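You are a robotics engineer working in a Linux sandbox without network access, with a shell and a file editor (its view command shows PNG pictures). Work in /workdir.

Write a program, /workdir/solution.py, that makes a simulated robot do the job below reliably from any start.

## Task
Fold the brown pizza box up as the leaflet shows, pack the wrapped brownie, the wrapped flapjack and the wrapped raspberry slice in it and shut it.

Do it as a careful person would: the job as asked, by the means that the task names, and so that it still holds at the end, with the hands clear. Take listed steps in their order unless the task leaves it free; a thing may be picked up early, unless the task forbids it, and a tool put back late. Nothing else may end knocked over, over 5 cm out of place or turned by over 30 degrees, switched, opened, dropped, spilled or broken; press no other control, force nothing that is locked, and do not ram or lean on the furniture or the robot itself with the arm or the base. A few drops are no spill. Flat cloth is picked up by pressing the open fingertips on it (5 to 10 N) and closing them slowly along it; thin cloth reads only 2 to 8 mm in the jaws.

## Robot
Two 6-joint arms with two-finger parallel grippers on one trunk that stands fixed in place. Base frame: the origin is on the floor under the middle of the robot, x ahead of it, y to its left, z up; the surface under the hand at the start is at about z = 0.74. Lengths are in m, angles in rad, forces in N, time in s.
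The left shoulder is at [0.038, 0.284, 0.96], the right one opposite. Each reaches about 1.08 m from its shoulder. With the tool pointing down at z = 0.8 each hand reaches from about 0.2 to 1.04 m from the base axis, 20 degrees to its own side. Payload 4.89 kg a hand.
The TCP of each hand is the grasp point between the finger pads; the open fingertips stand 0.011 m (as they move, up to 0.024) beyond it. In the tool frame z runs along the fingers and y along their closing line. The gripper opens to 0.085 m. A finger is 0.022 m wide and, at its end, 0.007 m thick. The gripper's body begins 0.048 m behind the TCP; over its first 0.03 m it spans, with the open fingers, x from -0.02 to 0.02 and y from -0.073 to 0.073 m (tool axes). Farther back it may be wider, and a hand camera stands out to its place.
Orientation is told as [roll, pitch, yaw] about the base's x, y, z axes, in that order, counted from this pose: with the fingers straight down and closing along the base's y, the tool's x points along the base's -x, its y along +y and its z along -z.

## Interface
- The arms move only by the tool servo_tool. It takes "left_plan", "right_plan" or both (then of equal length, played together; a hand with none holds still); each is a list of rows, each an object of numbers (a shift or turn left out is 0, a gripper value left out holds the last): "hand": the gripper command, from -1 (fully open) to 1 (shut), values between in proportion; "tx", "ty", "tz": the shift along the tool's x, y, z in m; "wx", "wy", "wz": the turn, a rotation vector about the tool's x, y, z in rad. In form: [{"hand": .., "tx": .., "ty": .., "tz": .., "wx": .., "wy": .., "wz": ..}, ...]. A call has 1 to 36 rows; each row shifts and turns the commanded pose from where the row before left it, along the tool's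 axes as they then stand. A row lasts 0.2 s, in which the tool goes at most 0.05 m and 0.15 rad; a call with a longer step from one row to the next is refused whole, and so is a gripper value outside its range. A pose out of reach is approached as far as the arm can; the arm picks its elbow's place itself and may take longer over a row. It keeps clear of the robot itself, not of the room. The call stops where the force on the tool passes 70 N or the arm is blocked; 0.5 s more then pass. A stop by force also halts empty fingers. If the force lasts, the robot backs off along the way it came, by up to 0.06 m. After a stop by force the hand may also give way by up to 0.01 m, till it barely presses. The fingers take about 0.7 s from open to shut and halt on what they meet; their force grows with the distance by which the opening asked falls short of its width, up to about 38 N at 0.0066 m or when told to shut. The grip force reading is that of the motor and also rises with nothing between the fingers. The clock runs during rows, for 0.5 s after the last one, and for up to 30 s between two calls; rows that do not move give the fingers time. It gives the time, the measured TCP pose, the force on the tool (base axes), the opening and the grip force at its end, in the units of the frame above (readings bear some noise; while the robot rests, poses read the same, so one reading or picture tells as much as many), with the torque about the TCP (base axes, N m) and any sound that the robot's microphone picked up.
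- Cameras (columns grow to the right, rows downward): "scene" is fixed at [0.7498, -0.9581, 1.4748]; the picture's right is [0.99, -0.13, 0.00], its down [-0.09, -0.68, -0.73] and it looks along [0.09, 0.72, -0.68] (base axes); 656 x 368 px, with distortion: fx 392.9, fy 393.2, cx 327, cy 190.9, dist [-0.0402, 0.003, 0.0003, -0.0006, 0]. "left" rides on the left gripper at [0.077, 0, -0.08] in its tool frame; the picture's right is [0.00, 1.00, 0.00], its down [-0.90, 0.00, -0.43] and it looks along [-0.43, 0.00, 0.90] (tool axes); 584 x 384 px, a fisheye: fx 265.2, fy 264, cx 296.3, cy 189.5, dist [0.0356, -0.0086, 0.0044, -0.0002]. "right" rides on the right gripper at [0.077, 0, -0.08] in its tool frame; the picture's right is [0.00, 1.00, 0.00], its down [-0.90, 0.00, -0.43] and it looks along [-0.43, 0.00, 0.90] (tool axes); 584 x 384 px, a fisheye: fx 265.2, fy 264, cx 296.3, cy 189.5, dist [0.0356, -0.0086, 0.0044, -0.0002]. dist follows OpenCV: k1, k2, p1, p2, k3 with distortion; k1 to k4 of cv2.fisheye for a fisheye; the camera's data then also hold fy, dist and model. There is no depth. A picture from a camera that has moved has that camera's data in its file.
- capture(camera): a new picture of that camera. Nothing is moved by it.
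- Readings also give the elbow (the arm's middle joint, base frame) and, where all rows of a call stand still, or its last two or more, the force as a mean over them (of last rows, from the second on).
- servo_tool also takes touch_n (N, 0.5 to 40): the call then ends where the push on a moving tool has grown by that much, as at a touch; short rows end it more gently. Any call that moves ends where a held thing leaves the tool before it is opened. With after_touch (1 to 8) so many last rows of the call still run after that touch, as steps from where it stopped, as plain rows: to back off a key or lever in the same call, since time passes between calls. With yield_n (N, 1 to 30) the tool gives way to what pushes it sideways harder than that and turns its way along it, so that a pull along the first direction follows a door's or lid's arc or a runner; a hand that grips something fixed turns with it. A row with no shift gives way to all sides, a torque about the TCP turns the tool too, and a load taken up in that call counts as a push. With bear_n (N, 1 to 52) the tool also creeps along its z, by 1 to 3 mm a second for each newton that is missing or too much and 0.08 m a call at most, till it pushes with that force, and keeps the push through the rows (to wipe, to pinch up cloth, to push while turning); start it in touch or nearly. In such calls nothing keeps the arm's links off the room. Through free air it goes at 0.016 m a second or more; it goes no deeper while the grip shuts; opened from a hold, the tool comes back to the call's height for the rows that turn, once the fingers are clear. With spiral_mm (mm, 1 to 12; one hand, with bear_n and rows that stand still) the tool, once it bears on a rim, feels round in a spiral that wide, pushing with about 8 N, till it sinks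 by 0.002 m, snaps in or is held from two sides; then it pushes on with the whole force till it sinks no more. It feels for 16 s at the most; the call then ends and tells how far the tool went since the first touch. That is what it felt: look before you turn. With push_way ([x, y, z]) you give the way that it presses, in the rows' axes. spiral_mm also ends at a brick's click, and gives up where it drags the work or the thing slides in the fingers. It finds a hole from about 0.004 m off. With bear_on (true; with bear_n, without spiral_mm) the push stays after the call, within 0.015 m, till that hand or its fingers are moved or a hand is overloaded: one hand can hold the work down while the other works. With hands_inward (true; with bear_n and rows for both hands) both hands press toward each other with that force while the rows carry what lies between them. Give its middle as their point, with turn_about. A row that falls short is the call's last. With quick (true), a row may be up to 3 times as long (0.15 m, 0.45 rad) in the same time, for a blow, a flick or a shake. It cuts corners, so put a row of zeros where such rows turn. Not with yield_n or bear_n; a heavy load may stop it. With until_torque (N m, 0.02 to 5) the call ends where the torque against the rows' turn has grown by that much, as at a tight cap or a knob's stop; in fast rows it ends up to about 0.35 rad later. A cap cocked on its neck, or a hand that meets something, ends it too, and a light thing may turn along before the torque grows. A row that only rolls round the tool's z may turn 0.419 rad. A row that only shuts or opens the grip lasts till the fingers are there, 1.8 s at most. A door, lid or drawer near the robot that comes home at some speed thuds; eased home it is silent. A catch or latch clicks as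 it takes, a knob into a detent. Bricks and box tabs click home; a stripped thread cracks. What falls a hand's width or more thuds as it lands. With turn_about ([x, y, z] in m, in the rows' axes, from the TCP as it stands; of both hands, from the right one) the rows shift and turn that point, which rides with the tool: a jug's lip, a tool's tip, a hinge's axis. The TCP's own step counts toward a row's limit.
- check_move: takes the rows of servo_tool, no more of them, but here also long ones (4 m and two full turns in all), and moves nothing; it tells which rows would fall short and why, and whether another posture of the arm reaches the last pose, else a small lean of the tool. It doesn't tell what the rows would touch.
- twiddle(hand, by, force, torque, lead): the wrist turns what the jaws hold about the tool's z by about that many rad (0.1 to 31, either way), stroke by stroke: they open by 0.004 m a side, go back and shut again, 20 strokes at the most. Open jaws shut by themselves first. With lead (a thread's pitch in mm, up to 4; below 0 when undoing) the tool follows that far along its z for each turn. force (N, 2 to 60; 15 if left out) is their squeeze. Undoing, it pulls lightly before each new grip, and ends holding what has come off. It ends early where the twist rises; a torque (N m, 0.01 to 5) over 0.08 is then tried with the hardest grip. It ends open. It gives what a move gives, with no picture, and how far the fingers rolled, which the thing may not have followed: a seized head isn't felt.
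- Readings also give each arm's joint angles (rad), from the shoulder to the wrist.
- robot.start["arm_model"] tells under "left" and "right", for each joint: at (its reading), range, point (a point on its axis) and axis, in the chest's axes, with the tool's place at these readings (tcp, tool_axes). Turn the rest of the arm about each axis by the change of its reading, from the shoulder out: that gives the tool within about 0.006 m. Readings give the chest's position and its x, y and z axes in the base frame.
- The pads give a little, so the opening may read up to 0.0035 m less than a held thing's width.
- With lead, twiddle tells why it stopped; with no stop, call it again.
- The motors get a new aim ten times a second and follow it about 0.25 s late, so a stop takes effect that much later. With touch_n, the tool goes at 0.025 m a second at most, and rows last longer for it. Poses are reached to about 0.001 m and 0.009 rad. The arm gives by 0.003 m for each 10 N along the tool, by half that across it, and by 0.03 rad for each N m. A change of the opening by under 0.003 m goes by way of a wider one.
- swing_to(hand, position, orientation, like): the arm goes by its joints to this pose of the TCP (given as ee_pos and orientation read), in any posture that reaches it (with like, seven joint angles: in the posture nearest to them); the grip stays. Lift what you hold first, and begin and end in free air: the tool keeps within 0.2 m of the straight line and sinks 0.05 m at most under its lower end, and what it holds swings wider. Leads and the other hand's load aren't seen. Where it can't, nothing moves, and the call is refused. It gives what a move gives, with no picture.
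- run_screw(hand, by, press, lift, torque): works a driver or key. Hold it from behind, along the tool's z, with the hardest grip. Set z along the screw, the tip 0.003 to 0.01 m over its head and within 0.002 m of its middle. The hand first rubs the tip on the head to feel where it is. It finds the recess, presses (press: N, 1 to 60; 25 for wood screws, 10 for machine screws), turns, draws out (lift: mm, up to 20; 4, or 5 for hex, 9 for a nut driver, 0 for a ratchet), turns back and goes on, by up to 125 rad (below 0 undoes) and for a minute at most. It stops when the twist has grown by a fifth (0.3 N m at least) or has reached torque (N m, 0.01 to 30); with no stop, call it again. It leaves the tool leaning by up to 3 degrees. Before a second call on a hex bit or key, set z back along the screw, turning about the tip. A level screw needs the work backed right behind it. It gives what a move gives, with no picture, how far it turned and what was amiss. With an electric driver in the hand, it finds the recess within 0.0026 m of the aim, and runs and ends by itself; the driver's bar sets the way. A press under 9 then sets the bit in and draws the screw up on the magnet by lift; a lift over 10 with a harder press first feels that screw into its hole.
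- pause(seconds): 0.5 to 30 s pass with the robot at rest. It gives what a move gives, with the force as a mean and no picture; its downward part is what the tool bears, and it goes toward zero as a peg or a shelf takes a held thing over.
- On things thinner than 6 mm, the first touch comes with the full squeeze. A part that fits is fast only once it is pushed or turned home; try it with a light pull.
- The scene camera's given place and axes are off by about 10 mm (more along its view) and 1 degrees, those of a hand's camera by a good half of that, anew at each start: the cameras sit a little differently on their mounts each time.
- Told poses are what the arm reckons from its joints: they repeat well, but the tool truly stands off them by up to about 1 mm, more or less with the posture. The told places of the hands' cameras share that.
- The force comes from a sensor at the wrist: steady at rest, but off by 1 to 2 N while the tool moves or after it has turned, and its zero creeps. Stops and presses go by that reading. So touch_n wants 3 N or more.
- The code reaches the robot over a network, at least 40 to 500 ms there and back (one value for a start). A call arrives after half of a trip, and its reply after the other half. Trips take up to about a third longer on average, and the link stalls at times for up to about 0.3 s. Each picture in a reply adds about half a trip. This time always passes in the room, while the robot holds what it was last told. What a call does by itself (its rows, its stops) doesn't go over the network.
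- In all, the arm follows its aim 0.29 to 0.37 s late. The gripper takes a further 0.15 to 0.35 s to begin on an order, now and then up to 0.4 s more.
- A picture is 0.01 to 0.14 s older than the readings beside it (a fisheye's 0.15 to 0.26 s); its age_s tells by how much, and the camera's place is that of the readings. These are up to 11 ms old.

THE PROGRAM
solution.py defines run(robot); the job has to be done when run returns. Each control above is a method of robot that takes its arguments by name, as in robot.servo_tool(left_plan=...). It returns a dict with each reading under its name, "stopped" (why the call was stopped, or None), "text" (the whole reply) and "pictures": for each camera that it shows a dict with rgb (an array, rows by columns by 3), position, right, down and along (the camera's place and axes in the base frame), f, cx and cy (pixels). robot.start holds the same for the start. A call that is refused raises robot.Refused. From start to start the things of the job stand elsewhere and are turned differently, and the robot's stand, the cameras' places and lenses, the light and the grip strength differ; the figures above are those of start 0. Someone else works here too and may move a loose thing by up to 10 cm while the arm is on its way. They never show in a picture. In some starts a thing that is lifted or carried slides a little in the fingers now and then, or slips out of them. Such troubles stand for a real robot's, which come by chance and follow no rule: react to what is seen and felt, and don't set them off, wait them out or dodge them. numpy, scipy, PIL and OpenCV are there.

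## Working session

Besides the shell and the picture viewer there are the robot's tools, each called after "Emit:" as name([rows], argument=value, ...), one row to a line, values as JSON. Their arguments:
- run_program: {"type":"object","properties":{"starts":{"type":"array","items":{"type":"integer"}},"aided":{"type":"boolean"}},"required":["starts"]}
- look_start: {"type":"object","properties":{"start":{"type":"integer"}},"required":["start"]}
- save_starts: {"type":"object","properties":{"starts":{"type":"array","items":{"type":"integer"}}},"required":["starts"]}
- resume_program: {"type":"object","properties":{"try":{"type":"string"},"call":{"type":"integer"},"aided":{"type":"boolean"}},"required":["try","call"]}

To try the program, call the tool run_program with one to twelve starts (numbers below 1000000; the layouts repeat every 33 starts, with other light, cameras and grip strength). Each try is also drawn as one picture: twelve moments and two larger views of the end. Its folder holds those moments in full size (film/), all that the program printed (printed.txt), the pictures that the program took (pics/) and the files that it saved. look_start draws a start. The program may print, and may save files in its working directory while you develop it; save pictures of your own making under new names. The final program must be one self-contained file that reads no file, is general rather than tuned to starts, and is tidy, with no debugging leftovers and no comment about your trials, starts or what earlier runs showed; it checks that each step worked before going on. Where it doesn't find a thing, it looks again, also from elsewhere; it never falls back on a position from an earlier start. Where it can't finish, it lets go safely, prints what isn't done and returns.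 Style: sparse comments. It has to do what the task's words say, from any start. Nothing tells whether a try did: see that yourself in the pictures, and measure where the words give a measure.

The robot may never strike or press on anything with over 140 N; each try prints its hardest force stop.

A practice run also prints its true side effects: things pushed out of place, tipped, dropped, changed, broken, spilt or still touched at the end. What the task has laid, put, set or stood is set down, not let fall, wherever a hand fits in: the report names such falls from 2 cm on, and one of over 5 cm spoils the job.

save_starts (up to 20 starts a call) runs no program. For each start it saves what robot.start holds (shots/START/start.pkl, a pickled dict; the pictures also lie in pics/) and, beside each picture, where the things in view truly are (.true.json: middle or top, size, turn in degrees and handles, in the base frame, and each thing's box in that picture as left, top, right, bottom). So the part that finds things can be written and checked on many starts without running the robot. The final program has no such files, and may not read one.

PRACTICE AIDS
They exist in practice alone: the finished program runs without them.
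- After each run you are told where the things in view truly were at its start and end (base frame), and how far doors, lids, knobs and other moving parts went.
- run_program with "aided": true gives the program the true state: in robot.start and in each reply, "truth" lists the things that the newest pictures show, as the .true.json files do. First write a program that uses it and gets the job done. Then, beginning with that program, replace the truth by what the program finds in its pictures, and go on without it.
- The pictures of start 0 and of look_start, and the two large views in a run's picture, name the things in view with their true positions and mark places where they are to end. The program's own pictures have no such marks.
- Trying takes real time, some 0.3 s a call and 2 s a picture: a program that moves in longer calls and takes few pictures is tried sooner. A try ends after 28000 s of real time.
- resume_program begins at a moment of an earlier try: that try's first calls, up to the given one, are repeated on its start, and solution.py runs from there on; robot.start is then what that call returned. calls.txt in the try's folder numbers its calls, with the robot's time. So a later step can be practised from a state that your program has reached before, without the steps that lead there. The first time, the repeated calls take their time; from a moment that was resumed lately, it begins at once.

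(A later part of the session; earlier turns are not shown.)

View /workdir/tmp/slip66.png

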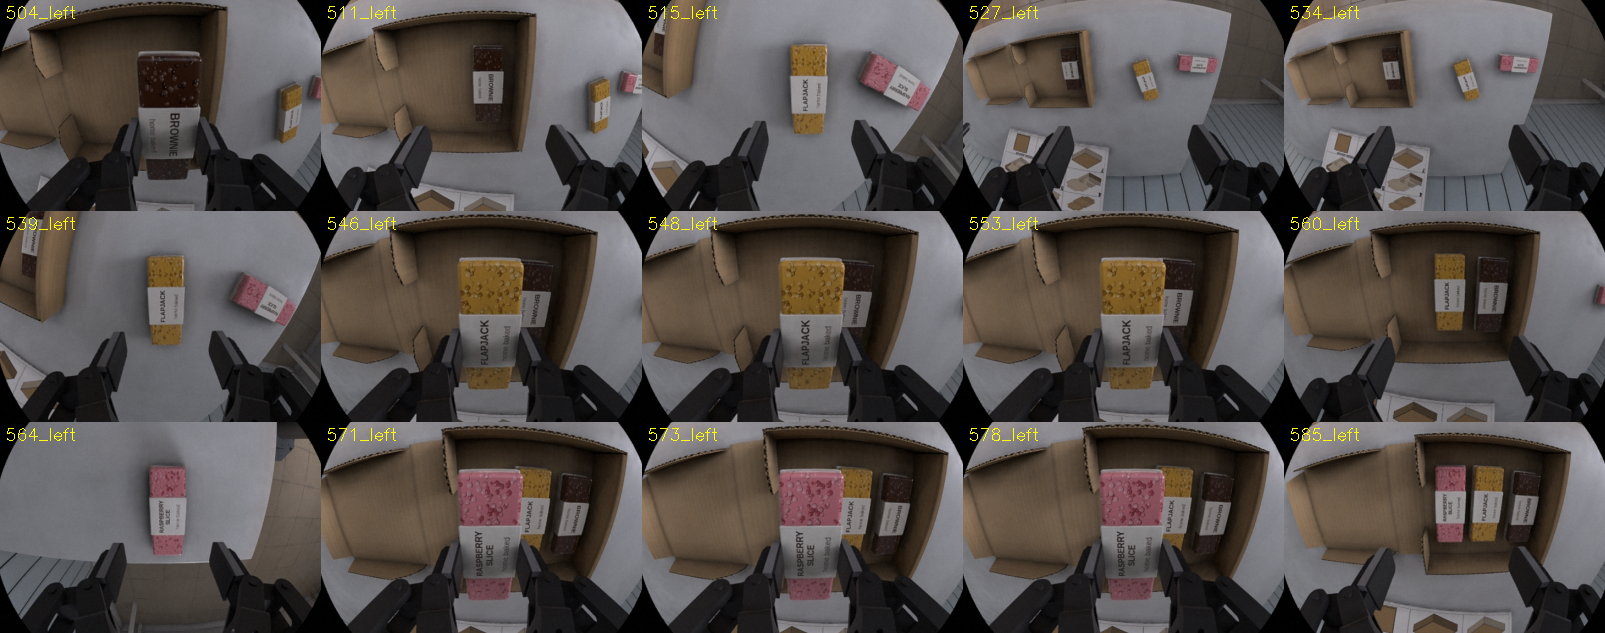

